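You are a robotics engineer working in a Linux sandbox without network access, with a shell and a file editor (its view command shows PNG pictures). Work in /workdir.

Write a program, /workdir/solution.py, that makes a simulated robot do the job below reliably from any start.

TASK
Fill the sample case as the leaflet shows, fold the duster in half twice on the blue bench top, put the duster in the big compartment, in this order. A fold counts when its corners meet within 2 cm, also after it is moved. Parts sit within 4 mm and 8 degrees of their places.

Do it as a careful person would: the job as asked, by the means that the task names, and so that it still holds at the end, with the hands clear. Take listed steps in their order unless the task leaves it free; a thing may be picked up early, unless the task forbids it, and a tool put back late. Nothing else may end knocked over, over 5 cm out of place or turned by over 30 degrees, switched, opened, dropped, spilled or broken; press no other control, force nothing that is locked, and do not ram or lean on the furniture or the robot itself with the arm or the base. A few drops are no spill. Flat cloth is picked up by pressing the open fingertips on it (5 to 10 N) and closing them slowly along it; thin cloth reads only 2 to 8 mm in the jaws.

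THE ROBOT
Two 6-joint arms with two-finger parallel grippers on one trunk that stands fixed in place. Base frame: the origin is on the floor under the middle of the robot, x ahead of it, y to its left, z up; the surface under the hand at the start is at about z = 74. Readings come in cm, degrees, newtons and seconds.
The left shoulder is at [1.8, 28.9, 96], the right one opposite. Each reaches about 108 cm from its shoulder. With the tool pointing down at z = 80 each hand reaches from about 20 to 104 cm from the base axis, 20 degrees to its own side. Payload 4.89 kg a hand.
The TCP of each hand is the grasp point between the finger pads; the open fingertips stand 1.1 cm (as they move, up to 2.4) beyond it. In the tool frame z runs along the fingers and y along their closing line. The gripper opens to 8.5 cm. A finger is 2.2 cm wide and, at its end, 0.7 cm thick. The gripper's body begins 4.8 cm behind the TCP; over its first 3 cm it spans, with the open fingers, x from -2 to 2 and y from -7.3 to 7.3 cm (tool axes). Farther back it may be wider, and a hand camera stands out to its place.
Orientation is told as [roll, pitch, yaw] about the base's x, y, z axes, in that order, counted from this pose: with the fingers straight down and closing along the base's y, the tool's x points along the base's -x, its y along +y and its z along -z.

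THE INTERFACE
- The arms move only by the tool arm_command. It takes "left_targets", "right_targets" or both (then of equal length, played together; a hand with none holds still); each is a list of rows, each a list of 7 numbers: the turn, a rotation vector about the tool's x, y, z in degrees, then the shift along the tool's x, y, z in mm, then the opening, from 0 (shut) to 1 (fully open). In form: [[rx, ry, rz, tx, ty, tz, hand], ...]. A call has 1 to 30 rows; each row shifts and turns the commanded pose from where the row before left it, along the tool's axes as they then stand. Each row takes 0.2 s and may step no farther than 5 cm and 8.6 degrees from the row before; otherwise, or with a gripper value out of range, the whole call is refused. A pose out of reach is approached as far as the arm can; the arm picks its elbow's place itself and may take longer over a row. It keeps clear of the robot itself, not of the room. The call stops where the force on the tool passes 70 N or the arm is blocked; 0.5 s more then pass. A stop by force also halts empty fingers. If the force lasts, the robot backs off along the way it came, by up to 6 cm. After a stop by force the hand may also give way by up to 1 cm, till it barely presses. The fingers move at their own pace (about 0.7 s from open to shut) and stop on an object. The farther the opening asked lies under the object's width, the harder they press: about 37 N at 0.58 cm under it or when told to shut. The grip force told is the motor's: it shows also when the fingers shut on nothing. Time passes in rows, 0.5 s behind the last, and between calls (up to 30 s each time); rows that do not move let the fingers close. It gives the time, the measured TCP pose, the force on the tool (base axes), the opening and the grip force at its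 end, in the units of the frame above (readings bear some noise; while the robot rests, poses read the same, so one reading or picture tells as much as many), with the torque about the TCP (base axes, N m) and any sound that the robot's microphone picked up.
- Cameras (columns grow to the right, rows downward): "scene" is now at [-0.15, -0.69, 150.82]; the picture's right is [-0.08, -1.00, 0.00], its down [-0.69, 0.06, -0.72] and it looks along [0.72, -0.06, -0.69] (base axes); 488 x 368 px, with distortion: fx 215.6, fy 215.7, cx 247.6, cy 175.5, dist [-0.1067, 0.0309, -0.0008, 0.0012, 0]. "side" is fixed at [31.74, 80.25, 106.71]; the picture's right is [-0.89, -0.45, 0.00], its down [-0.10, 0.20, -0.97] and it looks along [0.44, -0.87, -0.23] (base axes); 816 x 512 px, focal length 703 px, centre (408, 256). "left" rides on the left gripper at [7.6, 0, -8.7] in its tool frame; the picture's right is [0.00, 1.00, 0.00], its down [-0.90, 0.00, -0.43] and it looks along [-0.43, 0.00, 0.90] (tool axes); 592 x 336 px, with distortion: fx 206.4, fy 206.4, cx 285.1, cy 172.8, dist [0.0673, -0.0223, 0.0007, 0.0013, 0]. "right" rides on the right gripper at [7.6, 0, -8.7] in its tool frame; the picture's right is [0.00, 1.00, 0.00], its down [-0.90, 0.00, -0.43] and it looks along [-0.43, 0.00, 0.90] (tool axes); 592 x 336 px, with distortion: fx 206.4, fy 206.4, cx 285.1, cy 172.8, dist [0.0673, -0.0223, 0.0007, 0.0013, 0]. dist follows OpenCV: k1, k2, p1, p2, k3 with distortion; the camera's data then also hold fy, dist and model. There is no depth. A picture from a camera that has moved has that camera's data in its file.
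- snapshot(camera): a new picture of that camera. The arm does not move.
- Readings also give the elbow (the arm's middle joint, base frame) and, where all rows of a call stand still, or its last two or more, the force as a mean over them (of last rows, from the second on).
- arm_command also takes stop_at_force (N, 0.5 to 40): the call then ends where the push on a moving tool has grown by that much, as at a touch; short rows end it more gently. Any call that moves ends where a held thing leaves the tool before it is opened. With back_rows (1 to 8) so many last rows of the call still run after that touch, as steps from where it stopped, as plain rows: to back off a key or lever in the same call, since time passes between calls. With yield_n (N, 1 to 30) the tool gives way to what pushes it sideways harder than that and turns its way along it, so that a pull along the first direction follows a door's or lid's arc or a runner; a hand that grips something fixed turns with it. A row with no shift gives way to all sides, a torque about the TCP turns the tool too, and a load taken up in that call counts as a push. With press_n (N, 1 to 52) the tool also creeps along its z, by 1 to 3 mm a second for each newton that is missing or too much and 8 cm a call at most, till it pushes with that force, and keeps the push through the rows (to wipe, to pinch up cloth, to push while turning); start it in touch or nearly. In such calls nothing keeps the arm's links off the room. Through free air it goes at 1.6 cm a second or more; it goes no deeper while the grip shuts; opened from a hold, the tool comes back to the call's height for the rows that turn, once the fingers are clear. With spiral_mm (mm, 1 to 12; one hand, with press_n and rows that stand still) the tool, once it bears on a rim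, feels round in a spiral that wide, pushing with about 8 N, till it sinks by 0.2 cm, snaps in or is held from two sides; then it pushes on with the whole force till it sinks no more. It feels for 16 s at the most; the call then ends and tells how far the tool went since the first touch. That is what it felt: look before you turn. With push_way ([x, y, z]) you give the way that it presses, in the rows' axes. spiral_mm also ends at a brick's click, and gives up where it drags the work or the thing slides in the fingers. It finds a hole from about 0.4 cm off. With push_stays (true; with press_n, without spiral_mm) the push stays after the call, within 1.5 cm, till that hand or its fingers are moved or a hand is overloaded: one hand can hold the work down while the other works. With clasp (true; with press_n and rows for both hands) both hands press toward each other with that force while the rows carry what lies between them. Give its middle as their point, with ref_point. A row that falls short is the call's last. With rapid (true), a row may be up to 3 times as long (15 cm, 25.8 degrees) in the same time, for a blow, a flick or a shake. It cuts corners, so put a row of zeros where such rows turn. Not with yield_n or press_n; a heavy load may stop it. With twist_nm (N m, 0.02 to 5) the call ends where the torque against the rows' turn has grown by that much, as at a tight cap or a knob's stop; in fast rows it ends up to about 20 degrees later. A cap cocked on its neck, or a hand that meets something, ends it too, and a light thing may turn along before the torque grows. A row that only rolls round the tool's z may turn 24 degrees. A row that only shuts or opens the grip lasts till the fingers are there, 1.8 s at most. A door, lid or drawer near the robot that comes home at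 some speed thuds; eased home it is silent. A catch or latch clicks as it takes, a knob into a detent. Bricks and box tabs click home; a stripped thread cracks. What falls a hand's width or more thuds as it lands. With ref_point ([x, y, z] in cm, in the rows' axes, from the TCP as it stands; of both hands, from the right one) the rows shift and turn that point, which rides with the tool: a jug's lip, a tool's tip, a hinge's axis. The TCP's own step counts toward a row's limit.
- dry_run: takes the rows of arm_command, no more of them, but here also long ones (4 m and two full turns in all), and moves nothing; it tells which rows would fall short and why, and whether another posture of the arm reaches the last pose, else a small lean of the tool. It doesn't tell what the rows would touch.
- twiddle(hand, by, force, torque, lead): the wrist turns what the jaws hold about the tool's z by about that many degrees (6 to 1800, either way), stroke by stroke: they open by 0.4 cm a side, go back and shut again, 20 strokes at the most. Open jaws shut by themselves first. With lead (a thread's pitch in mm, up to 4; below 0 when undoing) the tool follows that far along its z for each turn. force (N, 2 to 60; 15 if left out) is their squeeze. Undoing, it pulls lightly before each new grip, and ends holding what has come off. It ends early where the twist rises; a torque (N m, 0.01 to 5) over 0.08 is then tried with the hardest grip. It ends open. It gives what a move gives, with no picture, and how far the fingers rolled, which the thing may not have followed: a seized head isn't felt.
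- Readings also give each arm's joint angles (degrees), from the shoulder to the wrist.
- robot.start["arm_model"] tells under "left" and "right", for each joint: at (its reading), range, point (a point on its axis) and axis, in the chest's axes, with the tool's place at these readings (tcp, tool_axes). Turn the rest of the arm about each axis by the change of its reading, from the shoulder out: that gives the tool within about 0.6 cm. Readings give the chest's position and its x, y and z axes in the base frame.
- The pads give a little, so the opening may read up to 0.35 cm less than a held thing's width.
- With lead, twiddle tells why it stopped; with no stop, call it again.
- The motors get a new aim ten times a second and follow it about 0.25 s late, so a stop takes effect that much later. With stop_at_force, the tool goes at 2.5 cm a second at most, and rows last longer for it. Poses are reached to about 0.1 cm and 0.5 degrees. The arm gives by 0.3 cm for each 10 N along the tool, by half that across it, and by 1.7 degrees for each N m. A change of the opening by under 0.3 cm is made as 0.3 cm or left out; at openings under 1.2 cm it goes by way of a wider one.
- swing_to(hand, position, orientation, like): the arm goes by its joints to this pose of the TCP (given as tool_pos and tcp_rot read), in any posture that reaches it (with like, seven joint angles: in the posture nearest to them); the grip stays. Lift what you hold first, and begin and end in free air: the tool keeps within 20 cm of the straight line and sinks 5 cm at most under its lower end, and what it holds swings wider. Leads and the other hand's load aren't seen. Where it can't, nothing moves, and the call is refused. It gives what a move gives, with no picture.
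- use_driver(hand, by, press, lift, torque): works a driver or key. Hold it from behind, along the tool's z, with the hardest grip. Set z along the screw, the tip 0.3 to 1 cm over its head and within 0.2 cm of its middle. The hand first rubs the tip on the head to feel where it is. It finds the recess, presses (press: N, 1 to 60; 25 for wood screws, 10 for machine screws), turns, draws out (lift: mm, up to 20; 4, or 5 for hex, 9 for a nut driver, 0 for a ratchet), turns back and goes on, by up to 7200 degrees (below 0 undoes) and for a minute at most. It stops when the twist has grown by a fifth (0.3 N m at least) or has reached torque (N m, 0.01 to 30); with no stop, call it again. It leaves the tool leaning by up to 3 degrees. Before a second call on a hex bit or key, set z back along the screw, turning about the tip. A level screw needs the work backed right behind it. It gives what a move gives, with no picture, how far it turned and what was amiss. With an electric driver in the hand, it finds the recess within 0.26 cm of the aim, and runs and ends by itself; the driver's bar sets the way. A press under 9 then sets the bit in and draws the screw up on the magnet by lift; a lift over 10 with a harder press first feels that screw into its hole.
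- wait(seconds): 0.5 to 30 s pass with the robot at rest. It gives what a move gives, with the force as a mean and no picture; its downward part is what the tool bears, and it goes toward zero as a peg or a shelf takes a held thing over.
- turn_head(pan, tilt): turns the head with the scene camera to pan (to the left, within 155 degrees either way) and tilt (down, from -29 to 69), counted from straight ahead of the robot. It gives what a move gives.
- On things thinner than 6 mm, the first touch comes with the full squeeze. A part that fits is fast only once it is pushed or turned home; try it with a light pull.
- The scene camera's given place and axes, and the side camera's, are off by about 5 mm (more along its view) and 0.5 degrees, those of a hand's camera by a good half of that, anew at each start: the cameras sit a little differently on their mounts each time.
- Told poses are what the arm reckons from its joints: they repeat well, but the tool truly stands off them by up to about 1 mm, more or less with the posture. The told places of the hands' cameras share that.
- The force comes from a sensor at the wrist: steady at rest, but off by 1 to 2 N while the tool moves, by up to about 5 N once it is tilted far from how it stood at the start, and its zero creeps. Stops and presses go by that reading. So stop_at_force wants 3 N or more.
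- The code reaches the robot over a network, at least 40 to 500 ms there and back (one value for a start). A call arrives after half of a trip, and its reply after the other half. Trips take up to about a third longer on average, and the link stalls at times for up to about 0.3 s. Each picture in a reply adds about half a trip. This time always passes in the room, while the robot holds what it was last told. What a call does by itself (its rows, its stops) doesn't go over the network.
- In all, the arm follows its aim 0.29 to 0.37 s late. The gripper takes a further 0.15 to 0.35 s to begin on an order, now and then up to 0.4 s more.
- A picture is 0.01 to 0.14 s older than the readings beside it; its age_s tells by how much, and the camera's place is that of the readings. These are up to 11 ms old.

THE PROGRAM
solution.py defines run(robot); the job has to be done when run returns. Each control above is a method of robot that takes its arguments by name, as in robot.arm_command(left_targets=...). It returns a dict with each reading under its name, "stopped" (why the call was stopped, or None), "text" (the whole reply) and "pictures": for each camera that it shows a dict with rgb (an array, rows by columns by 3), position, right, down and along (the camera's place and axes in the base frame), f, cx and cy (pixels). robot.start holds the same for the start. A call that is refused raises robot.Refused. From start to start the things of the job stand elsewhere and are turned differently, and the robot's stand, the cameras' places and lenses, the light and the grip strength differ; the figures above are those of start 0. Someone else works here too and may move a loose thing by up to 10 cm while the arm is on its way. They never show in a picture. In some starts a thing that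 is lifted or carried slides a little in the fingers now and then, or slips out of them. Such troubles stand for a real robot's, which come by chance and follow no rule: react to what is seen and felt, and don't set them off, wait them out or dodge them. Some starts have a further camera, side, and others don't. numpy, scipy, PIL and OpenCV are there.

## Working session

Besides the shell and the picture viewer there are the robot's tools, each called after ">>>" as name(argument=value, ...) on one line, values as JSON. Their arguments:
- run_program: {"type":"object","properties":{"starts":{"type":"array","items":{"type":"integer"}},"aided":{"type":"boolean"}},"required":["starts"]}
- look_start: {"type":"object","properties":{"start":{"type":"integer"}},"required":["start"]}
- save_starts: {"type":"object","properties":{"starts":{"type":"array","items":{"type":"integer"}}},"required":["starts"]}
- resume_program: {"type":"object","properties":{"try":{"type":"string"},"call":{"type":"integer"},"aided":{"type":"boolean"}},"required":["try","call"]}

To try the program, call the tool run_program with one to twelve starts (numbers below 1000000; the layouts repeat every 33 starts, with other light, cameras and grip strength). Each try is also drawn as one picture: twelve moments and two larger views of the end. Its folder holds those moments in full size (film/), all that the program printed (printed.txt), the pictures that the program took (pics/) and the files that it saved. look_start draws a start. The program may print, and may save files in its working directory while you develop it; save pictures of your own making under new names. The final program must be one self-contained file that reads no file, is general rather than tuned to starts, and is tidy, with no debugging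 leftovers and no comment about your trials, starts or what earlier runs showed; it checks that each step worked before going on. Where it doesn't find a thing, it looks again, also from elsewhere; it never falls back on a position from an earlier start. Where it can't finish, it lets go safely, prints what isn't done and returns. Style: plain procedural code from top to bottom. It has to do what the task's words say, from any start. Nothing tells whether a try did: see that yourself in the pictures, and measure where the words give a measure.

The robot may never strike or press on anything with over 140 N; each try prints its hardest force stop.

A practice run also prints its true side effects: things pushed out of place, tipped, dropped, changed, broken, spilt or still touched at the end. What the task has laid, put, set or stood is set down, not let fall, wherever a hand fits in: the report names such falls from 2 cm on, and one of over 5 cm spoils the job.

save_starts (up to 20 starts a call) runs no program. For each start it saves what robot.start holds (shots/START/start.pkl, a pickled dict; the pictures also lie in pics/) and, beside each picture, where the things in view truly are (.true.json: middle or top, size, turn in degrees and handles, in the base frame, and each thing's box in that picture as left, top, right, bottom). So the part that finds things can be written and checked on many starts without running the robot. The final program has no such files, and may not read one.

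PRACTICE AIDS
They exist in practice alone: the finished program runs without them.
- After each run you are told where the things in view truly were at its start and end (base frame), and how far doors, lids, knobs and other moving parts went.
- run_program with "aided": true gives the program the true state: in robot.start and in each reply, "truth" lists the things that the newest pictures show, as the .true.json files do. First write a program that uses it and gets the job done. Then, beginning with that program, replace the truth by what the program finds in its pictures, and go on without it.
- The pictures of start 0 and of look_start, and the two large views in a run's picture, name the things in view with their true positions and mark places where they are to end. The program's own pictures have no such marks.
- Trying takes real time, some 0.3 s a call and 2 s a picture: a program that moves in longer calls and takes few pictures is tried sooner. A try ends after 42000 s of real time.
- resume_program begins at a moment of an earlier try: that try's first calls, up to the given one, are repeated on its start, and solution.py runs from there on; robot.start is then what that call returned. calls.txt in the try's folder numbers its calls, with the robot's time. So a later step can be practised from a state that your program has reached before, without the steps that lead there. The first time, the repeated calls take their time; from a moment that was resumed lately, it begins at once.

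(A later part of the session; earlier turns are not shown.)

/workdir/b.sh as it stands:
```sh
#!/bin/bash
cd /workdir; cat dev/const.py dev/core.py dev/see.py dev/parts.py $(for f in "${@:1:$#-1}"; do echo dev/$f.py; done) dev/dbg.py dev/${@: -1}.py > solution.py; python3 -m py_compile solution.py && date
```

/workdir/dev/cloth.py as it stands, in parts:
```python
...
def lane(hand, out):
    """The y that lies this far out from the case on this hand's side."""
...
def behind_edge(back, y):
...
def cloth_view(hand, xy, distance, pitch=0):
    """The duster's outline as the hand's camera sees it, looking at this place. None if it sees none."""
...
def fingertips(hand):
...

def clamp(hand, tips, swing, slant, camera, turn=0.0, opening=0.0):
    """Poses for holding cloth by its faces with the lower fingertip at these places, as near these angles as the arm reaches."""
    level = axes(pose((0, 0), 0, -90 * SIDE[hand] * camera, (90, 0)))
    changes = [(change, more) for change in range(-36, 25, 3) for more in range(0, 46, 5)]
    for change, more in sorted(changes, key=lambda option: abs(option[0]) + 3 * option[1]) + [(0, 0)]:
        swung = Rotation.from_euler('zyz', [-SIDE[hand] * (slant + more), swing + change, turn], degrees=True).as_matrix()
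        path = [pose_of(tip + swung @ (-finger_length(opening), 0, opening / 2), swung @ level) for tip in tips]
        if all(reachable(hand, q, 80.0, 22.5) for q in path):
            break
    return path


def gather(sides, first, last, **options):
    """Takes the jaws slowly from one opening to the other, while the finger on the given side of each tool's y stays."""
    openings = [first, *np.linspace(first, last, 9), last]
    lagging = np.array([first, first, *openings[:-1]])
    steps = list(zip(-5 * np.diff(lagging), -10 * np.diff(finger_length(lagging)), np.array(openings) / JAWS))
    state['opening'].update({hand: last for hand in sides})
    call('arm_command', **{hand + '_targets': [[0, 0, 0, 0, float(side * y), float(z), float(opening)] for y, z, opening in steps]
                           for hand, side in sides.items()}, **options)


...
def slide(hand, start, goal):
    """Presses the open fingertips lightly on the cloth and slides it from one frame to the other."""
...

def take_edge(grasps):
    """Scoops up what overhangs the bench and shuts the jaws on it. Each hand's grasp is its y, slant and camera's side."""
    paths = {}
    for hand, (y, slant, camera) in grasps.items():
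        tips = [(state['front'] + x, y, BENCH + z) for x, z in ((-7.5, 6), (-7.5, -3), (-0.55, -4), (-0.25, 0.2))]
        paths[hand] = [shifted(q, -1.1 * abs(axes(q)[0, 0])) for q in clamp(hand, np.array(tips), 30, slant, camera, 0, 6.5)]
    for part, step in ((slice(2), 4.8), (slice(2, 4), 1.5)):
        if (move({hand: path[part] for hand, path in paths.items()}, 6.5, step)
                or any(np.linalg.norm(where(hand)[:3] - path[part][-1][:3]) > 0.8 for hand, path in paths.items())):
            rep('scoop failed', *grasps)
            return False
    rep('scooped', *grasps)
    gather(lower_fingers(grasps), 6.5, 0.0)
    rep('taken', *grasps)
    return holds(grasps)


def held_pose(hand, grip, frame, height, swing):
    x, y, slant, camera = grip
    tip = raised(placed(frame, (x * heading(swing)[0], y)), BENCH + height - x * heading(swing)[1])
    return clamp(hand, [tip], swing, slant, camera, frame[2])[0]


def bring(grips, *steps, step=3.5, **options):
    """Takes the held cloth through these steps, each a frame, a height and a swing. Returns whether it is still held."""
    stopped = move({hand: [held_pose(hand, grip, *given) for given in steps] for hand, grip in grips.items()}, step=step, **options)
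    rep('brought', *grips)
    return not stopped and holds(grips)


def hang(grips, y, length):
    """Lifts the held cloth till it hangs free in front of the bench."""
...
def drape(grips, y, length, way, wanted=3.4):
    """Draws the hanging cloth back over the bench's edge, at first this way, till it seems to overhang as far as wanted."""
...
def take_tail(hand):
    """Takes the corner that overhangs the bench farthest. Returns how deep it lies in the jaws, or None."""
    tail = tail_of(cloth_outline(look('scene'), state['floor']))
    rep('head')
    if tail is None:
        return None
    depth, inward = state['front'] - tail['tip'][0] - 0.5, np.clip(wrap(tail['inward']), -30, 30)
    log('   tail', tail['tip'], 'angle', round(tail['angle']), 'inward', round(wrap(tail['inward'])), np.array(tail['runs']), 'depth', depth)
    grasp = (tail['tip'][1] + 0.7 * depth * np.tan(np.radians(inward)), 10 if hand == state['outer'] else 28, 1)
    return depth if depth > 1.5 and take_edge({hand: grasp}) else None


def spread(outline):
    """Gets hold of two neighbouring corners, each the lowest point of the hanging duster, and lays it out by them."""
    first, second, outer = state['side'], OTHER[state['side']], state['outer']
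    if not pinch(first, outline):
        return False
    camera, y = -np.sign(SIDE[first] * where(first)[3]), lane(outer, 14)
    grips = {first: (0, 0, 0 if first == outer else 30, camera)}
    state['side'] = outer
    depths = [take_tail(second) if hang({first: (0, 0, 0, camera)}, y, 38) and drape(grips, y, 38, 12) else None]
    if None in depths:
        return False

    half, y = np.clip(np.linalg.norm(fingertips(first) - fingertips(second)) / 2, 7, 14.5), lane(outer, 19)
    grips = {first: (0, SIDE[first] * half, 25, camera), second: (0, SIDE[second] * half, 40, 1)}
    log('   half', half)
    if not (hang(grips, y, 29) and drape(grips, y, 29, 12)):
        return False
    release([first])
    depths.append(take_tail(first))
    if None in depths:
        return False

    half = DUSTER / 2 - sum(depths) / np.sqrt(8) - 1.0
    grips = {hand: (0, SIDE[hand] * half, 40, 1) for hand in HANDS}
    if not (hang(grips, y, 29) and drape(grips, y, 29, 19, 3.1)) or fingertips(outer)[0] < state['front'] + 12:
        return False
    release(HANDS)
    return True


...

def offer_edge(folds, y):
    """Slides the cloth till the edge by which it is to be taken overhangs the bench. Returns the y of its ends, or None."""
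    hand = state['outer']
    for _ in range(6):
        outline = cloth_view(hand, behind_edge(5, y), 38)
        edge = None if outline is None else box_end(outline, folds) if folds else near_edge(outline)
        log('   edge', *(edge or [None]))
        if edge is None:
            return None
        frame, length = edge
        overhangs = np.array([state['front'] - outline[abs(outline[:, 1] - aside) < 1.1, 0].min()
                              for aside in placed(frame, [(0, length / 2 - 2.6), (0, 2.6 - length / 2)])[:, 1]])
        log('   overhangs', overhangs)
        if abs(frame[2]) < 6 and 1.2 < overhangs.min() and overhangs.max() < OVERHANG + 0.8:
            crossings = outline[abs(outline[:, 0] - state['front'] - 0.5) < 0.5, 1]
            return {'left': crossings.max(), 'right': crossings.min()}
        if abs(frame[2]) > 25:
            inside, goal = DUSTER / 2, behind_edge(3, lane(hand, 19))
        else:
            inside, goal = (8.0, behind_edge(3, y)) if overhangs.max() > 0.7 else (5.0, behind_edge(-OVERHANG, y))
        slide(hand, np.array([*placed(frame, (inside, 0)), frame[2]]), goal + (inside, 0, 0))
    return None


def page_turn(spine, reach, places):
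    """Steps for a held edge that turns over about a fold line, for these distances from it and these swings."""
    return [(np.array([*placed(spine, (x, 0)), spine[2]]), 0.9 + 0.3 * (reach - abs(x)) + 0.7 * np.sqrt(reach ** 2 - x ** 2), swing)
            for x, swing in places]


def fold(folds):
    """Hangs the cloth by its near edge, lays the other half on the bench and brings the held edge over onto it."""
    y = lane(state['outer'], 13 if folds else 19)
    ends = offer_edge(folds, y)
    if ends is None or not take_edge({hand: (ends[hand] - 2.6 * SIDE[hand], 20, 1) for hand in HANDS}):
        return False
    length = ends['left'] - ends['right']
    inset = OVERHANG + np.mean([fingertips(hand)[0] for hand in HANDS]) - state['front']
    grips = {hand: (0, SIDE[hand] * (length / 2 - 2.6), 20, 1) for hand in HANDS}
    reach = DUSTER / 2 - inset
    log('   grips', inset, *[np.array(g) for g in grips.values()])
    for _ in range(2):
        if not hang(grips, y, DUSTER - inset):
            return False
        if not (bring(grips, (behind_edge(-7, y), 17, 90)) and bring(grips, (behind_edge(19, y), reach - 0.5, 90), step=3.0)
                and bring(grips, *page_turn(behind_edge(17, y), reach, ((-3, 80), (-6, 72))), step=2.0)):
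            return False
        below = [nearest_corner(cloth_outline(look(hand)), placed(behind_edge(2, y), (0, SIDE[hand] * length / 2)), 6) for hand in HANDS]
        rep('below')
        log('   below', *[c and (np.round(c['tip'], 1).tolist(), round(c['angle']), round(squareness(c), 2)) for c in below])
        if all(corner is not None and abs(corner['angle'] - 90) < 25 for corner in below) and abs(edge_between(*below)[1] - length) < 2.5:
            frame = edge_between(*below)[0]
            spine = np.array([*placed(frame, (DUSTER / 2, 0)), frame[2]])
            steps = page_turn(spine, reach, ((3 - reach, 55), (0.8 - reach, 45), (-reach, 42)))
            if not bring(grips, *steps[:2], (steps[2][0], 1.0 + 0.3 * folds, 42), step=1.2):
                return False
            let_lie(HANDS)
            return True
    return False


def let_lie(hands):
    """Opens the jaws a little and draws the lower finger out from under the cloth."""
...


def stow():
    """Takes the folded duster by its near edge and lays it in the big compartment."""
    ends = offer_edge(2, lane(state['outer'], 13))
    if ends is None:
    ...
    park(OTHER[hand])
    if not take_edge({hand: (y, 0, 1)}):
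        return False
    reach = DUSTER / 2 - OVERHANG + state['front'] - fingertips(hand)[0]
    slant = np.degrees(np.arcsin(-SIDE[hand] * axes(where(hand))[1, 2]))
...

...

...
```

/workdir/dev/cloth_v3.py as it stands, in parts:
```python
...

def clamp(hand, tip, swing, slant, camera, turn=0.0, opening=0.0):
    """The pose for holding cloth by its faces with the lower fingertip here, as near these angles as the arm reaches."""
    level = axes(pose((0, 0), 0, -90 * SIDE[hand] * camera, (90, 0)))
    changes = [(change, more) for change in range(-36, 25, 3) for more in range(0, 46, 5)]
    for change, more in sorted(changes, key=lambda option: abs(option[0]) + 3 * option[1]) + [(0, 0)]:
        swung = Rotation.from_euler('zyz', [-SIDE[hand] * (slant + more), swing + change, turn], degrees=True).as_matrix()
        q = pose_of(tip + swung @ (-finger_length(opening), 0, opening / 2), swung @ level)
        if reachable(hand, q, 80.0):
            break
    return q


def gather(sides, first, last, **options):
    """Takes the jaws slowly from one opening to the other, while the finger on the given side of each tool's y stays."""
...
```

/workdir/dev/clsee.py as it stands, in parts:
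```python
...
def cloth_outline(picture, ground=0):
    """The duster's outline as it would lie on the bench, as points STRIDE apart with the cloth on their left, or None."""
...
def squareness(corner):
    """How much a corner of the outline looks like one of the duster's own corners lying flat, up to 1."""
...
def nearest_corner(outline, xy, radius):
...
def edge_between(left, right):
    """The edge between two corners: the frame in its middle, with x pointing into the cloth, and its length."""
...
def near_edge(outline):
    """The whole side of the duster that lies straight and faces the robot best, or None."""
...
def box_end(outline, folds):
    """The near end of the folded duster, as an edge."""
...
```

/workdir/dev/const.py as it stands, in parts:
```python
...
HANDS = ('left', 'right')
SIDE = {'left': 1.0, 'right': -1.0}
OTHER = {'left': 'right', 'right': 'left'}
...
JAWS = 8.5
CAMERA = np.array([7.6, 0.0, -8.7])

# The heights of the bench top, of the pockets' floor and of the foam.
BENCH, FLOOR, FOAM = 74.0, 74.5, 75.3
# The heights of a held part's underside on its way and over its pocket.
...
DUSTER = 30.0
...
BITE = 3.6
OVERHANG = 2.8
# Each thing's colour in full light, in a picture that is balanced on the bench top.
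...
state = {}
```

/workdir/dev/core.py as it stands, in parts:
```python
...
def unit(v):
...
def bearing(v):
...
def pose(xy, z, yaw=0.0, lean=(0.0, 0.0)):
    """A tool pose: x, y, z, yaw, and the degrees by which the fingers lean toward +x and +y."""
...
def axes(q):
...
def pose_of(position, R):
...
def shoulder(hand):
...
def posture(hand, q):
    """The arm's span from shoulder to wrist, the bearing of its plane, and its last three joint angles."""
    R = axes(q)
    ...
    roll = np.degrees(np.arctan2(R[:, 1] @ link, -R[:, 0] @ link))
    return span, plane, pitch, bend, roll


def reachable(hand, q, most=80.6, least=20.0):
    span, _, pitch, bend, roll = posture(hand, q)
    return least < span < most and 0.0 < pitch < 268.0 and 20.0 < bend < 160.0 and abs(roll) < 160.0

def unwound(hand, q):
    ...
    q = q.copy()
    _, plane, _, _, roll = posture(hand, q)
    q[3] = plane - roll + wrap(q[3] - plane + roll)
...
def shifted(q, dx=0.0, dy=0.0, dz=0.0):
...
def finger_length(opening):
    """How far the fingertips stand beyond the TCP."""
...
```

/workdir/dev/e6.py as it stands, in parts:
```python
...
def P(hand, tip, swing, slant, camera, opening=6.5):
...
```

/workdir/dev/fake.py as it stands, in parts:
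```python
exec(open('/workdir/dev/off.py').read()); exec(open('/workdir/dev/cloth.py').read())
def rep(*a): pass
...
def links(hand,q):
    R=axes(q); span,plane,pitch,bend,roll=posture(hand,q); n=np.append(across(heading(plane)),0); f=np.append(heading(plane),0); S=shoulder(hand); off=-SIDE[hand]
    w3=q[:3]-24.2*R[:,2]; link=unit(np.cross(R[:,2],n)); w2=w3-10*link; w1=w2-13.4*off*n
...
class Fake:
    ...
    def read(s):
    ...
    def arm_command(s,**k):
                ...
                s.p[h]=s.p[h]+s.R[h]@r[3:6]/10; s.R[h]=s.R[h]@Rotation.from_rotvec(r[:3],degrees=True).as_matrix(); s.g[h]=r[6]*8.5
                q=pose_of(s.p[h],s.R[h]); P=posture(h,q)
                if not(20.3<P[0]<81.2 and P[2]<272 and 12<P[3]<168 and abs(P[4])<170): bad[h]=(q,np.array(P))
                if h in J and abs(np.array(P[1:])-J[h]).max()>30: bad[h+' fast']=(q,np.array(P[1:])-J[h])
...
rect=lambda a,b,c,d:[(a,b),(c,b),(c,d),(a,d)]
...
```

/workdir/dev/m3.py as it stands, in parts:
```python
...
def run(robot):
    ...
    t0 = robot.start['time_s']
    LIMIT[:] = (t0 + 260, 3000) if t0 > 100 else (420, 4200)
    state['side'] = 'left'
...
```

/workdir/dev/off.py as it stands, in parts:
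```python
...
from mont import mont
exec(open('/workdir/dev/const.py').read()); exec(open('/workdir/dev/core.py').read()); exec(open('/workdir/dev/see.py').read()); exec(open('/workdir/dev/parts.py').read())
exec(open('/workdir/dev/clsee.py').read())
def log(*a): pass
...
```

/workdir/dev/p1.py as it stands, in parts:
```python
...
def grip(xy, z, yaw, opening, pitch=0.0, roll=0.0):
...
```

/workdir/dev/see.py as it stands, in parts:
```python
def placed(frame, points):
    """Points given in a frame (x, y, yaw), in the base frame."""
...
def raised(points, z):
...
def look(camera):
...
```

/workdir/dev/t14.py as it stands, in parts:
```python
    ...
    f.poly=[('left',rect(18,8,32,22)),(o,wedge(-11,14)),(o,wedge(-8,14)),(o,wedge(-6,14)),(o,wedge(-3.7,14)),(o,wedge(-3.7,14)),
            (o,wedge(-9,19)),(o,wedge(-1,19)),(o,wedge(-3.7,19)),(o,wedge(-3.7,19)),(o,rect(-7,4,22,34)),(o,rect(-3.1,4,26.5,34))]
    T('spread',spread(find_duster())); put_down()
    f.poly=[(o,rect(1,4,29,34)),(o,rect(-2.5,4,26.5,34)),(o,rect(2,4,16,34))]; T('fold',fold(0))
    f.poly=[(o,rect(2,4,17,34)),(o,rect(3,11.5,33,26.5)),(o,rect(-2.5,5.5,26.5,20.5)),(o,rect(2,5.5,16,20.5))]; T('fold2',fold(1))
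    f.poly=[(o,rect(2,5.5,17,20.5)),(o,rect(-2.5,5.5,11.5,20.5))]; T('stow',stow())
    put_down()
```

```bash
cd /workdir; cat > dev/t21.py <<'E'
exec(open('/workdir/dev/fake.py').read())
import re,ast
exec(open('dev/e6.py').read().split('def run')[0])
L=open('runs/015_start9/log.txt').read().split('\n')[1:-1]
for l in L[:108]:
    a,t=l.split('|'); camera,swing,slant,y=map(int,a.split()[:4])
    m=re.search(r'\(row (\d): (.*?); short by ([\d.]+)',t)
    if not m or 'body' not in m[2]: continue
    qs=[P('left', np.array([58. + a, y, 74. + b]), swing, slant, camera) for a, b in ((8, 8), (-0.5, 0), (-0.5, -4), (-3, -3.5), (-5.2, -3), (-7.5, -3), (-10, -3))]
    k=int(m[1])-1; q=qs[k].copy(); q[:3]+=unit(qs[k-1][:3]-q[:3])*float(m[3])
    ln=links('left',q); w1,w2=ln['w1'][:2]; S=shoulder('left'); w3=q[:3]-24.2*axes(q)[:,2]
    print(swing,slant,y,'w1',w1-S,'%.1f'%np.hypot(*(w1-S)[:2]),'w2',w2-S,'%.1f'%np.hypot(*(w2-S)[:2]),'w3 %.1f'%np.hypot(*(w3-S)[:2]),np.array(posture('left',q)))
E
python3 dev/t21.py | awk 'NR%2==0'
```

```text
20 10 43 w1 [ 16.07  12.93 -22.89] 20.6 w2 [ 24.47   2.49 -22.89] 24.6 w3 28.8 [ 30.81  38.82 272.81 135.67 107.87]
20 10 53 w1 [ 13.7   18.43 -21.87] 23.0 w2 [ 24.46  10.44 -21.87] 26.6 w3 32.2 [ 31.72  53.37 257.16 147.81 121.01]
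20 20 43 w1 [ 15.82  15.2  -22.38] 21.9 w2 [ 25.11   5.54 -22.38] 25.7 w3 31.2 [ 31.34  43.86 259.9  149.15 117.52]
20 20 53 w1 [ 12.14  19.52 -19.1 ] 23.0 w2 [ 23.52  12.44 -19.1 ] 26.6 w3 34.5 [ 29.88  58.11 233.   158.5  142.42]
20 30 38 w1 [ 16.12  14.22 -21.91] 21.5 w2 [ 24.99   4.18 -21.91] 25.3 w3 31.7 [ 30.69  41.42 252.64 155.97 123.76]
20 30 48 w1 [ 13.37  18.79 -17.07] 23.1 w2 [ 24.29  11.03 -17.07] 26.7 w3 35.5 [ 28.69  54.58 214.5  162.36 156.86]
20 40 33 w1 [ 16.29  12.93 -20.92] 20.8 w2 [ 24.62   2.43 -20.92] 24.7 w3 32.2 [ 29.5   38.43 242.21 161.98 133.43]
30 -20 53 w1 [ 16.35  10.71 -18.86] 19.5 w2 [ 23.69  -0.49 -18.86] 23.7 w3 27.8 [ 27.16  33.24 272.86  99.21 106.12]
30 0 43 w1 [ 16.35   9.69 -17.97] 19.0 w2 [ 23.18  -1.84 -17.97] 23.3 w3 28.0 [ 26.15  30.65 267.87 116.2  106.5 ]
30 0 53 w1 [ 15.7   15.9  -17.74] 22.3 w2 [ 25.24   6.48 -17.74] 26.1 w3 31.7 [ 28.53  45.36 254.95 128.04 116.85]
30 10 38 w1 [ 16.42   9.25 -17.84] 18.8 w2 [ 23.    -2.43 -17.84] 23.1 w3 28.2 [ 25.95  29.38 265.17 124.73 107.37]
30 10 48 w1 [ 15.85  15.27 -17.33] 22.0 w2 [ 25.15   5.61 -17.33] 25.8 w3 32.0 [ 28.01  43.92 249.74 135.78 119.82]
30 20 28 w1 [ 16.78   5.71 -18.13] 17.7 w2 [ 21.1   -6.98 -18.13] 22.2 w3 27.1 [ 25.35  18.78 269.39 125.86 101.45]
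30 20 38 w1 [ 16.17  11.61 -17.55] 19.9 w2 [ 23.98   0.72 -17.55] 24.0 w3 30.2 [ 26.53  35.68 253.83 138.8  116.28]
30 20 48 w1 [ 14.88  17.15 -15.77] 22.7 w2 [ 25.     8.37 -15.77] 26.4 w3 34.1 [ 27.65  49.05 231.93 147.01 133.91]
30 30 28 w1 [ 16.61   8.05 -18.19] 18.5 w2 [ 22.45  -4.01 -18.19] 22.8 w3 28.7 [ 25.92  25.86 259.72 140.99 110.27]
30 30 38 w1 [ 16.11  13.63 -16.49] 21.1 w2 [ 24.77   3.4  -16.49] 25.0 w3 32.6 [ 26.78  40.22 235.67 150.01 130.23]
30 40 28 w1 [ 16.43   9.84 -17.53] 19.1 w2 [ 23.31  -1.66 -17.53] 23.4 w3 30.7 [ 25.96  30.91 242.97 153.16 124.68]
30 40 38 w1 [ 15.24  15.16 -12.82] 21.5 w2 [ 24.69   5.65 -12.82] 25.3 w3 34.2 [ 25.03  44.84 202.9  157.46 156.85]
40 -20 53 w1 [ 16.21  10.22 -14.77] 19.2 w2 [ 23.36  -1.12 -14.77] 23.4 w3 28.6 [ 24.19  32.22 260.69  95.42 110.14]
40 0 38 w1 [ 16.07   6.13 -13.25] 17.2 w2 [ 20.85  -6.38 -13.25] 21.8 w3 27.4 [ 21.71  20.9  258.88 105.86 103.79]
40 0 48 w1 [ 15.6   12.12 -12.8 ] 19.8 w2 [ 23.82   1.53 -12.8 ] 23.9 w3 30.2 [ 23.54  37.83 247.34 118.02 116.53]
40 10 28 w1 [ 16.62   2.68 -13.56] 16.8 w2 [ 18.76 -10.54 -13.56] 21.5 w3 27.0 [ 21.62   9.17 260.71 106.96  96.15]
40 10 38 w1 [ 15.75   8.68 -12.8 ] 18.0 w2 [ 22.22  -3.06 -12.8 ] 22.4 w3 28.7 [ 22.07  28.86 250.56 121.08 111.24]
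40 10 48 w1 [ 14.76  14.33 -11.78] 20.6 w2 [ 24.09   4.71 -11.78] 24.5 w3 31.9 [ 23.7   44.14 234.33 130.54 126.09]
40 20 28 w1 [ 16.34   5.36 -13.73] 17.2 w2 [ 20.52  -7.37 -13.73] 21.8 w3 27.9 [ 22.01  18.17 255.15 123.33 103.88]
40 20 38 w1 [ 15.25  10.89 -12.21] 18.7 w2 [ 23.04  -0.01 -12.21] 23.0 w3 30.3 [ 22.37  35.54 238.18 134.17 121.39]
40 30 28 w1 [ 16.23   7.63 -13.76] 17.9 w2 [ 21.93  -4.5  -13.76] 22.4 w3 29.4 [ 22.61  25.17 244.54 137.28 113.77]
40 30 38 w1 [ 13.95  12.53 -10.8 ] 18.8 w2 [ 22.9    2.56 -10.8 ] 23.0 w3 31.4 [ 21.64  41.94 219.19 144.62 137.9 ]
40 40 33 w1 [ 13.24  11.36 -10.26] 17.4 w2 [ 21.97   1.2  -10.26] 22.0 w3 30.5 [ 20.24  40.64 208.49 150.45 148.1 ]
```

```bash
cd /workdir; python3 - <<'E'
def sub(f,a,b):
    s=open(f).read(); assert s.count(a)==1,(f,a,s.count(a)); open(f,'w').write(s.replace(a,b))
k='dev/core.py'
sub(k,'''"""The arm's span from shoulder to wrist, the bearing of its plane, and its last three joint angles."""''','''"""The arm's span from shoulder to wrist, the bearing of its plane, its last three joint angles, and the wrist's place."""''')
sub(k,"return span, plane, pitch, bend, roll\n","return span, plane, pitch, bend, roll, shoulder(hand) + reach\n")
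sub(k,'''def reachable(hand, q, most=80.6, least=20.0):
    span, _, pitch, bend, roll = posture(hand, q)
    return least < span < most and 0.0 < pitch < 268.0 and 20.0 < bend < 160.0 and abs(roll) < 160.0''','''def reachable(hand, q, most=80.6):
    span, _, pitch, bend, roll, wrist = posture(hand, q)
    from_trunk = np.linalg.norm(np.maximum(wrist[[0, 2]] - TRUNK, 0))
    return 19.0 < span < most and 0.0 < pitch < 268.0 and 20.0 < bend < 160.0 and abs(roll) < 160.0 and from_trunk > 7.8''')
sub(k,"_, plane, _, _, roll = posture(hand, q)","_, plane, _, _, roll, _ = posture(hand, q)")
sub('dev/const.py',"CAMERA = np.array([7.6, 0.0, -8.7])\n","CAMERA = np.array([7.6, 0.0, -8.7])\n# The x and z of the upper front edge of the robot's trunk.\nTRUNK = np.array([15.4, 80.0])\n")
sub('dev/const.py',"OVERHANG = 2.8","OVERHANG = 2.4")
sub('dev/fake.py',"span,plane,pitch,bend,roll=posture(hand,q)","span,plane,pitch,bend,roll,_=posture(hand,q)")
sub('dev/fake.py',"P=posture(h,q)\n","*P,W=posture(h,q)\n")
sub('dev/fake.py',"not(20.3<P[0]<81.2","not(np.linalg.norm(np.maximum(W[[0,2]]-TRUNK,0))>7.15 and 15<P[0]<81.2")
c='dev/cloth.py'
s=open(c).read()
a=s.index('def clamp'); b=s.index('def gather')
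s=s[:a]+'''def clamp(hand, tip, swing, slant, camera, turn=0.0, opening=0.0):
    """The pose for holding cloth by its faces with the lower fingertip here, as near these angles as the arm reaches."""
    level = axes(pose((0, 0), 0, -90 * SIDE[hand] * camera, (90, 0)))
    changes = [(change, more) for change in range(-36, 25, 3) for more in range(0, 46, 5) if swing + change > 25]
    for change, more in sorted(changes, key=lambda option: abs(option[0]) + 3 * option[1]) + [(0, 0)]:
        swung = Rotation.from_euler('zyz', [-SIDE[hand] * (slant + more), swing + change, turn], degrees=True).as_matrix()
        q = pose_of(tip + swung @ (-finger_length(opening), 0, opening / 2), swung @ level)
        if reachable(hand, q, 80.0):
            break
    return q


'''+s[b:]
a=s.index('def take_edge'); b=s.index("    for part, step in ((slice")
s=s[:a]+'''def take_edge(grasps, overhang):
    """Scoops up what overhangs the bench and shuts the jaws on it. Each hand's grasp is its y, slant and camera's side."""
    paths = {}
    for hand, (y, slant, camera) in grasps.items():
        path = [clamp(hand, np.array([state['front'] + x, y, BENCH + z]), 30, slant, camera, 0, 6.5)
                for x, z in ((-overhang - 2.2, 0.5 - overhang), (-0.5, -min(overhang + 0.3, 4)), (-0.25, 0.2))]
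        path = [shifted(q, -1.1 * abs(axes(q)[0, 0])) for q in path]
        paths[hand] = [shifted(path[0], dz=9), *path]
'''+s[b:]
a=s.index('def held_pose'); b=s.index('def bring')
s=s[:a]+'''def held_pose(hand, grip, frame, height, swing):
    return clamp(hand, raised(placed(frame, grip[:2]), BENCH + height), swing, *grip[2:], frame[2])


'''+s[b:]
s=s.replace("take_edge({hand: grasp})","take_edge({hand: grasp}, depth + 0.5)")
s=s.replace("drape(grips, y, 29, 19, 3.1)","drape(grips, y, 29, 21, 1.6)")
a=s.index('def offer_edge'); b=s.index('def page_turn')
s=s[:a]+'''def offer_edge(folds, y, overhang):
    """Slides the cloth till the edge by which it is to be taken overhangs the bench. Returns the y of its ends, or None."""
    hand, pushed = state['outer'], False
    for _ in range(7):
        outline = cloth_view(hand, behind_edge(5, y), 38)
        edge = None if outline is None else box_end(outline, folds) if folds else near_edge(outline)
        log('   edge', *(edge or [None]))
        if edge is None:
            return None
        frame, length = edge
        seen = np.array([state['front'] - outline[abs(outline[:, 1] - aside) < 1.1, 0].min()
                         for aside in placed(frame, [(0, length / 2 - 2.6), (0, 2.6 - length / 2)])[:, 1]])
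        log('   overhangs', seen)
        if abs(frame[2]) < 8 and (abs(seen - overhang) < (0.9 if pushed else 0.45)).all():
            crossings = outline[abs(outline[:, 0] - state['front'] - 0.5) < 0.5, 1]
            return {'left': crossings.max(), 'right': crossings.min()}
        if abs(frame[2]) > 25:
            inside, goal, pushed = DUSTER / 2, behind_edge(3, lane(hand, 19)), False
        elif pushed and seen.max() > 0.5:
            inside, goal, pushed = 8.0, behind_edge(2, y), False
        else:
            frame = np.array([state['front'] - seen.mean(), frame[1], bearing((length - 5.2, seen[0] - seen[1]))])
            inside, goal, pushed = 5.0, behind_edge(-overhang, y), True
        slide(hand, np.array([*placed(frame, (inside, 0)), frame[2]]), goal + (inside, 0, 0))
    return None


'''+s[b:]
a=s.index('def fold('); b=s.index('def let_lie')
s=s[:a]+'''def fold(folds):
    """Hangs the cloth by its near edge, lays the other half on the bench and brings the held edge over onto it."""
    y, overhang = lane(state['outer'], 12 if folds else 19), OVERHANG + 0.5 * folds
    ends = offer_edge(folds, y, overhang)
    if ends is None or not take_edge({hand: (ends[hand] - 2.6 * SIDE[hand], 20, 1) for hand in HANDS}, overhang):
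        return False
    length, inset = ends['left'] - ends['right'], overhang - 0.6
    grips = {hand: (0, SIDE[hand] * (length / 2 - 2.6), 20, 1) for hand in HANDS}
    reach = DUSTER / 2 - inset
    for _ in range(2):
        if not (hang(grips, y, DUSTER - inset) and bring(grips, (behind_edge(-7, y), 17, 90), (behind_edge(25, y), 11, 90), step=3.0)
                and bring(grips, *page_turn(behind_edge(17, y), reach, ((2, 88), (-3, 80), (-6, 72))), step=2.0)):
            return False
        below = [nearest_corner(cloth_outline(look(hand)), placed(behind_edge(2, y), (0, SIDE[hand] * length / 2)), 6) for hand in HANDS]
        rep('below')
        log('   below', *[c and (np.round(c['tip'], 1).tolist(), round(c['angle']), round(squareness(c), 2)) for c in below])
        if all(corner is not None and abs(corner['angle'] - 90) < 25 for corner in below) and abs(edge_between(*below)[1] - length) < 2.5:
            frame = edge_between(*below)[0]
            log('   insets', np.array([placed(frame, grip[:2])[0] - state['front'] - 25 + DUSTER - 5.5 for grip in grips.values()]), inset)
            spine = np.array([*placed(frame, (DUSTER / 2, 0)), frame[2]])
            steps = page_turn(spine, reach, ((3 - reach, 55), (0.8 - reach, 45), (-reach, 42)))
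            if not bring(grips, *steps[:2], (steps[2][0], 1.0 + 0.3 * folds, 42), step=1.2):
                return False
            let_lie(HANDS)
            return True
    return False


'''+s[b:]
s=s.replace("offer_edge(2, lane(state['outer'], 13))","offer_edge(2, lane(state['outer'], 12), OVERHANG + 1)").replace("take_edge({hand: (y, 0, 1)})","take_edge({hand: (y, 0, 1)}, OVERHANG + 1)").replace("reach = DUSTER / 2 - OVERHANG + state['front'] - fingertips(hand)[0]","reach = DUSTER / 2 - OVERHANG - 1.7")
open(c,'w').write(s)
s=open('dev/t14.py').read().replace("rect(-3.1,4,26.5,34))","rect(-1.6,4,26.5,34))").replace("rect(-2.5,5.5,26.5","rect(-2.9,5.5,26.5").replace("rect(-2.5,5.5,11.5","rect(-3.4,5.5,11.5")
open('dev/t14.py','w').write(s)
E
grep -n "posture(" dev/{core,see,parts,cloth,clsee}.py | cut -c1-150; python3 dev/t14.py 2>&1 | cut -c1-200
cat > dev/t22.py <<'E'
exec(open('/workdir/dev/fake.py').read())
import json
for s in range(33):
    t=json.load(open(glob.glob(f'/workdir/shots/{s}/pics/*scene.true.json')[0])); t=t if isinstance(t,list) else t.get('things',t)
    T={x['name']:x for x in t[::-1]}; c=T['sample case']
    state.update(case=np.array(c['centre'][:2]+[c['yaw']],float),front=T['blue bench top']['top'][0]-36)
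    o='left' if lane('left', 0) < -lane('right', 4) else 'right'; y=lane(o,19); h=OTHER[o]
    q=held_pose(h,(0,SIDE[h]*12,20,1),behind_edge(25,y),11,90)
    print(s,o,state['front'],'lane %.0f'%(lane(o,0)*SIDE[o]),'case',state['case'],q[3:],reachable(h,q),end=' | ' if s%2==0 else '\n')
E
python3 dev/t22.py
```

```text
dev/core.py:46:def posture(hand, q):
dev/core.py:64:    span, _, pitch, bend, roll, wrist = posture(hand, q)
dev/core.py:72:    _, plane, _, _, roll, _ = posture(hand, q)
dev/parts.py:105:    return [q[3] for q in sorted(poses, key=lambda q: abs(posture(hand, q)[4])) if workable(hand, q)]
('left', 21, 58)
   unreachable spread/take_tail/take_edge/gather left [ 55.54  40.49  75.38 -95.78  59.28 -12.07] [ 25.61  32.83 260.82 127.46 109.97]
  spread True 80
   unreachable fold/take_edge/gather left [  55.47   53.2    75.33 -101.63   57.13  -24.01] [ 26.93  55.31 217.35 149.75 144.68]
  fold True 131
   unreachable fold/take_edge/gather left [  55.47   39.62   75.33 -101.63   57.13  -24.01] [ 25.64  37.4  250.9  139.99 118.19]
   unreachable fold/hang left [  55.47   39.62   78.33 -101.63   57.13  -24.01] [ 23.87  37.4  247.19 139.99 118.19]
  fold2 True 195
  stow True 238
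('left', 15, 63)
   bench near spread/release (np.float64(1.1), 'cam')
   bench near spread/release/jaws (np.float64(1.1), 'cam')
  spread True 81
  fold True 131
  fold2 True 195
  stow True 241
('right', 15, 58)
  spread True 80
   unreachable fold/take_edge/gather right [ 55.47 -47.18  75.33 101.63  57.13  24.01] [  25.69  -48.53  234.11   33.25 -133.1 ]
   unreachable fold/hang right [ 55.47 -47.18  78.33 101.63  57.13  24.01] [  24.13  -48.53  229.87   33.25 -133.1 ]
  fold True 130
  fold2 True 194
  stow True 236
('right', 13, 63)
  spread True 81
  fold True 132
  fold2 True 196
  stow True 237
('right', -6, 58)
  spread True 81
  fold True 131
  fold2 True 194
  stow True 239
('left', -14, 58)
  spread True 80
  fold True 130
  fold2 True 193
  stow True 238
0 left 58.0 lane 21 case [ 81.7   0.9 165. ] [95.41 28.73 20.91] True | 1 right 58.0 lane 14 case [ 77.6   3.5 176. ] [-92.12  11.51 -20.14] True
2 left 63.0 lane 8 case [87.3 -7.3 86. ] [92.66 14.38 20.22] True | 3 right 58.0 lane 3 case [ 83.3  12.6 -93. ] [-90.  -0. -20.] True
4 left 58.0 lane 18 case [79.9  1.5 82. ] [93.74 20.12 20.44] True | 5 right 58.0 lane 13 case [ 78.    2.9 -86. ] [-92.12  11.51 -20.14] True
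6 left 58.0 lane 17 case [ 79.7   0.2 -98. ] [93.2  17.25 20.32] True | 7 left 58.0 lane 10 case [ 80.   -8.9 107. ] [91.06  5.75 20.04] True
8 left 58.0 lane 16 case [79.2 -2.4  7. ] [93.2  17.25 20.32] True | 9 left 58.0 lane 15 case [ 82.2   0.7 -91. ] [92.66 14.38 20.22] True
10 left 63.0 lane 10 case [ 86.1  -5.6 -87. ] [93.2  17.25 20.32] True | 11 right 58.0 lane 9 case [ 76.8   5.5 -90. ] [-91.06   5.75 -20.04] True
12 right 58.0 lane 14 case [81.   3.4 -5. ] [-92.66  14.38 -20.22] True | 13 right 58.0 lane 10 case [ 83.1   4.8 -89. ] [-91.06   5.75 -20.04] True
14 right 58.0 lane -1 case [ 79.6  16.  -91. ] [-90.  -0. -20.] True | 15 right 58.0 lane 15 case [79.5  2.5  4. ] [-92.66  14.38 -20.22] True
16 left 58.0 lane -6 case [ 82.3 -21.3  87. ] [90. -0. 20.] True | 17 left 63.0 lane 15 case [82.2 -0.5 93. ] [95.41 28.73 20.91] True
18 left 58.0 lane 8 case [ 80.9  -7.4 -93. ] [90.53  2.88 20.01] True | 19 right 58.0 lane 11 case [ 79.8   4.3 -88. ] [-91.59   8.63 -20.08] True
20 left 58.0 lane -14 case [ 80.4 -29.  -89. ] [90. -0. 20.] True | 21 right 58.0 lane 9 case [  78.7    8.3 -100. ] [-91.06   5.75 -20.04] True
22 right 58.0 lane 10 case [  77.4    7.6 -174. ] [-91.06   5.75 -20.04] True | 23 right 58.0 lane -6 case [82.  22.6  2. ] [-90.  -0. -20.] True
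24 right 63.0 lane 13 case [ 87.    3.2 -98. ] [-94.85  25.86 -20.73] True | 25 left 63.0 lane 13 case [ 81.  -5. 175.] [94.29 22.99 20.58] True
26 right 63.0 lane 7 case [ 82.    8.4 -92. ] [-92.66  14.38 -20.22] True | 27 right 63.0 lane 5 case [ 84.   11.2 -84. ] [-92.12  11.51 -20.14] True
28 right 58.0 lane 5 case [ 80.6   9.9 -89. ] [-90.  -0. -20.] True | 29 right 58.0 lane 12 case [ 79.3   3.1 -93. ] [-91.59   8.63 -20.08] True
30 left 58.0 lane 19 case [77.   1.8 -2. ] [94.29 22.99 20.58] True | 31 right 58.0 lane 9 case [ 80.8  11.  163. ] [-91.06   5.75 -20.04] True
32 right 58.0 lane 12 case [ 82.7   3.9 -96. ] [-91.59   8.63 -20.08] True | 
```

```bash
cd /workdir; python3 - <<'E'
def sub(f,a,b):
    s=open(f).read(); assert s.count(a)==1,(f,a,s.count(a)); open(f,'w').write(s.replace(a,b))
c='dev/cloth.py'
sub(c,"turn=0.0, opening=0.0):","turn=0.0, openings=(0.0,)):")
sub(c,'''        q = pose_of(tip + swung @ (-finger_length(opening), 0, opening / 2), swung @ level)
        if reachable(hand, q, 80.0):
            break
    return q''','''        poses = [pose_of(tip + swung @ (-finger_length(opening), 0, opening / 2), swung @ level) for opening in openings]
        if all(reachable(hand, q, 80.0) for q in poses):
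            break
    return poses[0]''')
sub(c,"30, slant, camera, 0, 6.5)","30, slant, camera, 0, (6.5, 6.5 * (z < 0)))")
E
python3 dev/t14.py 2>&1 | cut -c1-200 | grep -v True; sed -i 's/(t0 + 260, 3000)/(t0 + 200, 3000)/' dev/m3.py; ./b.sh clsee cloth m3
```

```text
('left', 21, 58)
('left', 15, 63)
   bench near spread/release (np.float64(1.1), 'cam')
   bench near spread/release/jaws (np.float64(1.1), 'cam')
('right', 15, 58)
('right', 13, 63)
('right', -6, 58)
('left', -14, 58)
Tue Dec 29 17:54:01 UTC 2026
```

>>> resume_program(try="013_start9", call=83, aided=true)

```text
start 9: the program ran to its end; ended at 341 s after 83 calls; force stops 0; side effects: none; picture: runs/016_start9/film.png
truly, at the start (base frame, cm): sample case middle [82.2, 0.7, 75.1], turned -91.0 degrees; neon sample middle [75.7, -24.8, 74.8], turned 7.0 degrees; neon sample middle [66.3, -45.3, 74.8], turned 176.0 degrees; neon sample middle [75.2, -40.6, 74.8], turned -144.0 degrees; neon sample middle [61.9, -50.4, 74.8], turned 179.0 degrees; neon sample middle [80.1, -49.2, 74.8], turned 79.0 degrees; neon sample middle [65.2, -24.2, 74.8], turned 57.0 degrees; neon sample middle [94.0, -47.8, 74.8], turned 108.0 degrees; neon sample middle [67.5, -32.6, 74.8], turned -106.0 degrees; remote middle [96.4, -31.5, 74.8], turned 67.0 degrees; battery pack middle [88.5, -19.8, 75.1], turned -175.0 degrees; duster middle [82.9, 25.2, 75.7], its own corners [[76.9, 32.6, 76.3], [81.6, 28.3, 74.1], [95.3, 20.2, 74.1], [80.9, 33.0, 76.2]], 27% lying open; blue bench top top [94.0, 5.0, 74.0], turned -90.0 degrees; big compartment top [76.2, 4.8, 74.5], turned -91.0 degrees
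truly, at the end (base frame, cm): sample case middle [82.2, 0.7, 75.1], turned -91.0 degrees; neon sample middle [75.7, -24.8, 74.8], turned 7.0 degrees; neon sample middle [66.3, -45.3, 74.8], turned 176.0 degrees; neon sample middle [75.2, -40.6, 74.8], turned -144.0 degrees; neon sample middle [61.9, -50.4, 74.8], turned 179.0 degrees; neon sample middle [80.1, -49.2, 74.8], turned 79.0 degrees; neon sample middle [65.2, -24.2, 74.8], turned 57.0 degrees; neon sample middle [94.0, -47.8, 74.8], turned 108.0 degrees; neon sample middle [67.5, -32.6, 74.8], turned -106.0 degrees; remote middle [96.4, -31.5, 74.8], turned 67.0 degrees; battery pack middle [88.5, -19.8, 75.1], turned -175.0 degrees; duster middle [75.3, 5.3, 75.3], its own corners [[68.6, -0.1, 76.1], [69.1, -2.2, 74.8], [68.2, 1.1, 74.6], [70.2, 0.1, 75.8]], 26% lying open; blue bench top top [94.0, 5.0, 74.0], turned -90.0 degrees; big compartment top [76.2, 4.8, 74.5], turned -91.0 degrees; leaflet middle [113.8, -3.8, 87.3], turned -99.0 degrees
```

```bash
cd /workdir; python3 tl.py 016_start9; cat > lg.py <<'E'
import sys,re
# compact log: lg.py run [from to]
lo,hi=(int(sys.argv[2]),int(sys.argv[3])) if len(sys.argv)>2 else (0,9999); n=0
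for l in open(f'runs/{sys.argv[1]}/log.txt'):
    m=re.search(r'#(\d+)',l)
    if m: n=int(m[1])
    if not lo<=n<=hi: continue
    l=re.sub(r' t [\d.]+ real \d+','',l.rstrip()); l=re.sub(r'F \[.*?\] ','',l)
    if l.startswith('look'): l=re.sub(r' [lr] \[.*?\] gap [\d.]+','',l)
    print(l.replace(', ',',').replace('  ',' ')[:260])
E
python3 lg.py 016_start9 0 80; python3 cv.py tmp/a.png 6 250 016_start9:0-90
```

```text
016_start9 [left 15.34 front 58.0 {}] L3 
  A0/0 box[29.03,28.73]0.93 L5 edge[56.26,34.57,1.26]28.28 slid L10 edge[56.17,34.43,-0.05]27.8 t#13(0.24,0.24) below R22 fold 0 True L28 
  A1/1 box[29.85,14.35]0.91 L30 edge[68.12,48.66,-87.23]14.14 slid L35 edge[63.2,38.63,-20.49]14.04 slid L40 edge[55.72,27.28,0.0]14.52 t#43(0.29,0.29) below R52 fold 1 True L57 
  A2/2 box[16.82,15.49]0.95 L59 edge[59.85,25.2,1.77]16.72 slid L64 edge[55.18,27.3,0.7]16.59 slid L69 edge[59.2,27.33,0.0]16.68 slid L74 edge[55.12,27.32,0.0]16.64 t#77(0.43) R81 stow True L83
zone left 15.34 58.0 [[94.0,5.0,74.0]] {}
look #3 ([[85.2,47.6,74.1],[56.0,48.9,73.1],[55.9,20.0,71.5],[83.4,18.8,74.1]],0.94,74.8)
== attempt 0 0
== box 0 [69.9,33.99,87.22] [29.03,28.73] 0.93
look #5 ([[85.2,47.6,74.1],[56.0,48.9,73.1],[55.9,20.0,71.5],[83.4,18.8,74.1]],0.94,74.8)
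  edge [56.26,34.57,1.26] 28.28
  overhangs [2.04,1.5]
slid #7 l [60.7,34.4,75.4,0.1,0.2,0.0] gap 8.09 ([[84.7,47.5,74.1],[56.1,48.6,72.3],[55.4,19.9,71.2],[83.3,18.8,74.1]],0.93,74.6)
look #10 ([[84.7,47.5,74.1],[56.1,48.6,72.2],[55.5,19.8,71.1],[83.3,18.8,74.1]],0.92,74.6)
  edge [56.17,34.43,-0.05] 27.8
  overhangs [1.8,1.69]
scooped #12 l [58.3,46.7,77.8,-99.5,48.4,-23.0] gap 6.53 r [57.6,21.8,77.9,101.7,57.1,24.1] gap 6.55 ([[84.7,47.5,74.1],[57.1,48.2,75.1],[57.2,19.7,72.2],[83.3,18.8,74.1]],0.9,76.8)
taken #13 l [55.7,46.9,75.8,-99.9,49.1,-22.6] gap 0.24 r [55.4,21.6,75.7,101.9,57.5,24.5] gap 0.24 ([[84.0,48.2,74.1],[57.4,47.9,74.4],[56.9,19.7,74.1],[83.3,18.8,74.1]],0.91,75.3)
brought #15 l [52.0,47.0,106.5,-90.1,0.2,-20.0] gap 0.24 r [51.9,21.6,106.5,89.9,0.1,19.9] gap 0.19 ([[55.4,48.8,77.8],[52.0,48.0,104.4],[50.5,19.8,102.6],[55.8,19.8,77.9]],0.16,105.8)
brought #16 l [83.0,47.2,87.1,-90.1,0.2,-20.1] gap 0.24 r [82.5,21.8,87.1,92.9,14.3,20.5] gap 0.19 ([[62.3,48.6,74.2],[82.9,48.1,85.0],[81.9,20.0,83.3],[62.7,19.5,74.1]],0.72,86.4)
brought #17 l [68.3,47.0,87.5,-93.0,17.1,-20.2] gap 0.24 r [68.3,21.7,87.5,93.3,17.0,20.0] gap 0.19 ([[62.3,48.6,74.2],[68.9,48.0,85.5],[68.0,19.9,83.6],[62.7,19.5,74.1]],0.46,86.8)
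below #19 ([[62.3,48.6,74.2],[68.9,48.0,85.5],[68.0,19.9,83.5],[62.7,19.5,74.1]],0.46,86.8)
  below ([62.4,48.6],88,1.0) ([62.6,19.4],86,1.0)
  insets [3.88,4.1] 1.8
brought #20 l [62.5,46.7,76.5,-98.5,46.1,-22.0] gap 0.24 r [62.8,21.4,76.6,99.3,46.3,23.2] gap 0.19 ([[62.3,48.5,74.1],[64.0,47.7,75.0],[64.4,20.1,74.2],[62.9,19.3,74.1]],0.47,77.1)
opened #21 l [63.2,46.7,77.4,-98.6,45.9,-22.1] gap 2.45 r [63.6,21.4,77.3,99.4,46.0,23.0] gap 2.4 ([[62.2,48.5,74.2],[64.1,47.8,75.1],[65.0,19.7,74.3],[63.1,19.1,74.1]],0.47,77.4)
released #22 l [59.0,48.8,81.2,-98.6,45.9,-22.1] gap 2.45 r [59.4,19.3,81.0,99.4,46.1,23.0] gap 2.4 ([[62.2,48.5,74.1],[60.9,47.7,74.3],[65.2,19.3,74.3],[63.0,19.1,74.1]],0.48,77.0)
== fold 0 True
look #28 ([[62.2,48.5,74.1],[60.9,47.7,74.3],[65.2,19.3,74.3],[63.0,19.1,74.1]],0.48,77.0)
== attempt 1 1
== box 1 [68.91,33.78,93.01] [29.85,14.35] 0.91
look #30 ([[62.2,48.5,74.1],[60.9,47.7,74.3],[65.2,19.3,74.3],[63.0,19.1,74.1]],0.48,77.0)
  edge [68.12,48.66,-87.23] 14.14
  overhangs [-3.12,-3.12]
slid #32 l [76.1,34.3,75.6,-0.1,0.1,-0.4] gap 8.09 ([[61.2,32.9,74.1],[61.4,31.7,74.2],[88.3,24.0,74.3],[87.3,22.0,74.1]],0.47,76.1)
look #35 ([[61.2,32.9,74.1],[61.3,31.7,74.2],[88.5,24.0,74.3],[87.6,21.9,74.1]],0.47,76.2)
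  edge [63.2,38.63,-20.49] 14.04
  overhangs [-6.42,-3.4]
slid #37 l [60.2,27.4,75.5,-0.3,0.1,-0.0] gap 8.11 ([[55.3,21.6,74.0],[55.9,20.6,74.2],[84.8,23.2,74.3],[84.8,20.9,74.1]],0.47,75.7)
look #40 ([[55.8,21.5,72.7],[55.8,20.6,74.2],[84.8,23.2,74.3],[84.8,20.9,74.1]],0.47,75.8)
  edge [55.72,27.28,0.0] 14.52
  overhangs [2.28,2.16]
scooped #42 l [57.6,32.6,77.8,-101.6,57.3,-24.1] gap 6.53 r [57.6,22.2,77.9,101.5,57.1,23.7] gap 6.48 ([[55.8,21.7,75.5],[55.8,20.6,74.3],[84.8,23.2,74.3],[84.8,20.9,74.1]],0.47,76.0)
taken #43 l [55.5,32.8,75.6,-101.8,57.9,-24.1] gap 0.29 r [55.5,22.0,75.7,101.6,57.6,23.8] gap 0.29 ([[55.6,21.6,75.5],[55.4,20.9,74.3],[84.4,23.2,74.3],[84.5,20.7,74.1]],0.47,75.8)
brought #45 l [52.0,32.7,105.9,-90.0,0.0,-19.9] gap 0.24 r [52.0,21.9,106.0,90.2,0.0,20.2] gap 0.29 ([[51.9,21.6,105.9],[50.6,20.3,105.6],[49.5,20.2,76.4],[49.8,20.9,76.4]],0.07,106.0)
brought #46 l [83.0,32.7,87.4,-90.0,0.1,-19.9] gap 0.24 r [82.3,21.9,87.2,93.2,16.9,20.4] gap 0.29 ([[82.3,21.6,87.1],[81.0,20.3,86.4],[62.6,17.9,74.1],[62.5,20.4,74.4]],0.41,87.1)
brought #47 l [68.2,32.8,86.9,-93.3,16.8,-20.6] gap 0.24 r [68.3,22.0,86.8,93.3,17.5,20.0] gap 0.29 ([[68.3,21.6,86.7],[67.1,20.1,86.1],[62.7,17.9,74.1],[62.6,20.4,74.4]],0.27,86.7)
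below #49 ([[68.3,21.6,86.7],[67.1,20.1,86.1],[62.7,17.9,74.1],[62.6,20.4,74.4]],0.27,86.7)
  below ([61.7,33.5],89,1.0) ([62.9,17.8],95,1.0)
  insets [3.43,4.12] 2.3
brought #50 l [62.6,31.1,76.7,-94.7,47.7,-18.8] gap 0.24 r [63.3,20.2,76.8,103.0,44.0,25.5] gap 0.29 ([[63.4,19.9,76.6],[63.1,17.6,75.7],[61.9,18.1,74.1],[62.0,20.6,74.4]],0.26,77.0)
opened #51 l [63.4,31.1,77.6,-94.6,47.6,-18.9] gap 2.4 r [64.1,20.3,77.6,102.9,44.1,25.6] gap 2.45 ([[63.8,19.8,76.7],[63.1,17.9,75.6],[61.9,18.1,74.1],[61.9,20.6,74.3]],0.26,77.5)
released #52 l [59.0,32.8,81.4,-94.6,47.6,-18.9] gap 2.4 r [60.1,18.0,81.4,102.9,44.1,25.6] gap 2.45 ([[60.0,19.8,74.3],[61.2,17.2,74.3],[61.9,18.0,74.1],[61.9,20.6,74.3]],0.3,75.8)
== fold 1 True
look #57 ([[60.0,19.8,74.3],[61.2,17.2,74.3],[61.9,18.0,74.1],[61.9,20.6,74.3]],0.3,75.8)
== attempt 2 2
== box 2 [67.63,25.33,91.79] [16.82,15.49] 0.95
look #59 ([[60.0,19.8,74.3],[61.2,17.2,74.3],[61.9,18.0,74.1],[61.9,20.6,74.3]],0.3,75.8)
  edge [59.85,25.2,1.77] 16.72
  overhangs [-1.8,-2.04]
slid #61 l [59.7,27.3,75.7,0.5,0.3,-0.2] gap 8.09 ([[54.9,21.9,73.4],[55.9,19.1,74.2],[56.7,19.9,73.5],[56.7,22.6,74.0]],0.3,75.8)
look #64 ([[55.6,21.9,72.3],[55.7,19.2,74.1],[57.0,20.0,73.0],[56.8,22.6,73.5]],0.29,75.8)
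  edge [55.18,27.3,0.7] 16.59
  overhangs [2.88,2.4]
slid #66 l [67.9,27.4,75.7,-0.1,-0.2,-0.1] gap 8.09 ([[59.4,21.8,74.3],[60.4,19.1,74.2],[61.1,19.9,74.1],[61.3,22.5,74.3]],0.3,75.8)
look #69 ([[59.4,21.8,74.3],[60.4,19.1,74.2],[61.1,19.9,74.1],[61.3,22.5,74.3]],0.3,75.8)
  edge [59.2,27.33,0.0] 16.68
  overhangs [-1.2,-1.33]
slid #71 l [59.7,27.4,75.7,-0.0,0.3,-0.2] gap 8.09 ([[54.8,21.9,73.8],[55.7,19.1,74.2],[56.8,19.9,73.2],[56.6,22.6,74.1]],0.3,75.7)
look #74 ([[55.5,21.9,72.3],[55.6,19.2,74.0],[56.9,19.9,73.0],[56.8,22.6,73.5]],0.3,75.7)
  edge [55.12,27.32,0.0] 16.64
  overhangs [2.88,2.52]
scooped #76 l [57.9,27.4,77.8,-90.0,59.6,-0.4] gap 6.53 ([[55.0,22.6,73.6],[55.6,19.4,74.2],[56.6,20.0,73.5],[56.6,22.7,74.2]],0.3,76.3)
taken #77 l [55.7,27.4,75.5,-90.3,60.3,-0.1] gap 0.43 ([[54.4,22.3,75.0],[55.0,19.8,73.7],[56.3,20.2,73.5],[56.4,22.7,74.5]],0.3,76.1)
  stow left 10.9 0.07 -0.46 [76.14,4.76]
brought #78 l [79.0,4.8,92.8,-90.4,19.5,-0.3] gap 0.41 ([[77.3,0.0,93.2],[75.6,-1.0,91.3],[74.6,0.3,89.8],[78.4,0.2,91.5]],0.1,93.7)
brought #79 l [71.2,4.8,77.9,-90.6,39.9,-0.8] gap 0.41 ([[69.5,-0.1,77.6],[69.5,-1.3,75.2],[68.2,1.1,74.6],[71.1,0.3,76.8]],0.24,78.7)
opened #80 l [72.1,4.8,78.6,-90.6,39.8,-0.8] gap 2.35 ([[69.6,0.2,76.8],[69.4,-1.7,75.1],[68.2,1.1,74.6],[71.0,0.4,76.7]],0.25,79.1)
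17
```

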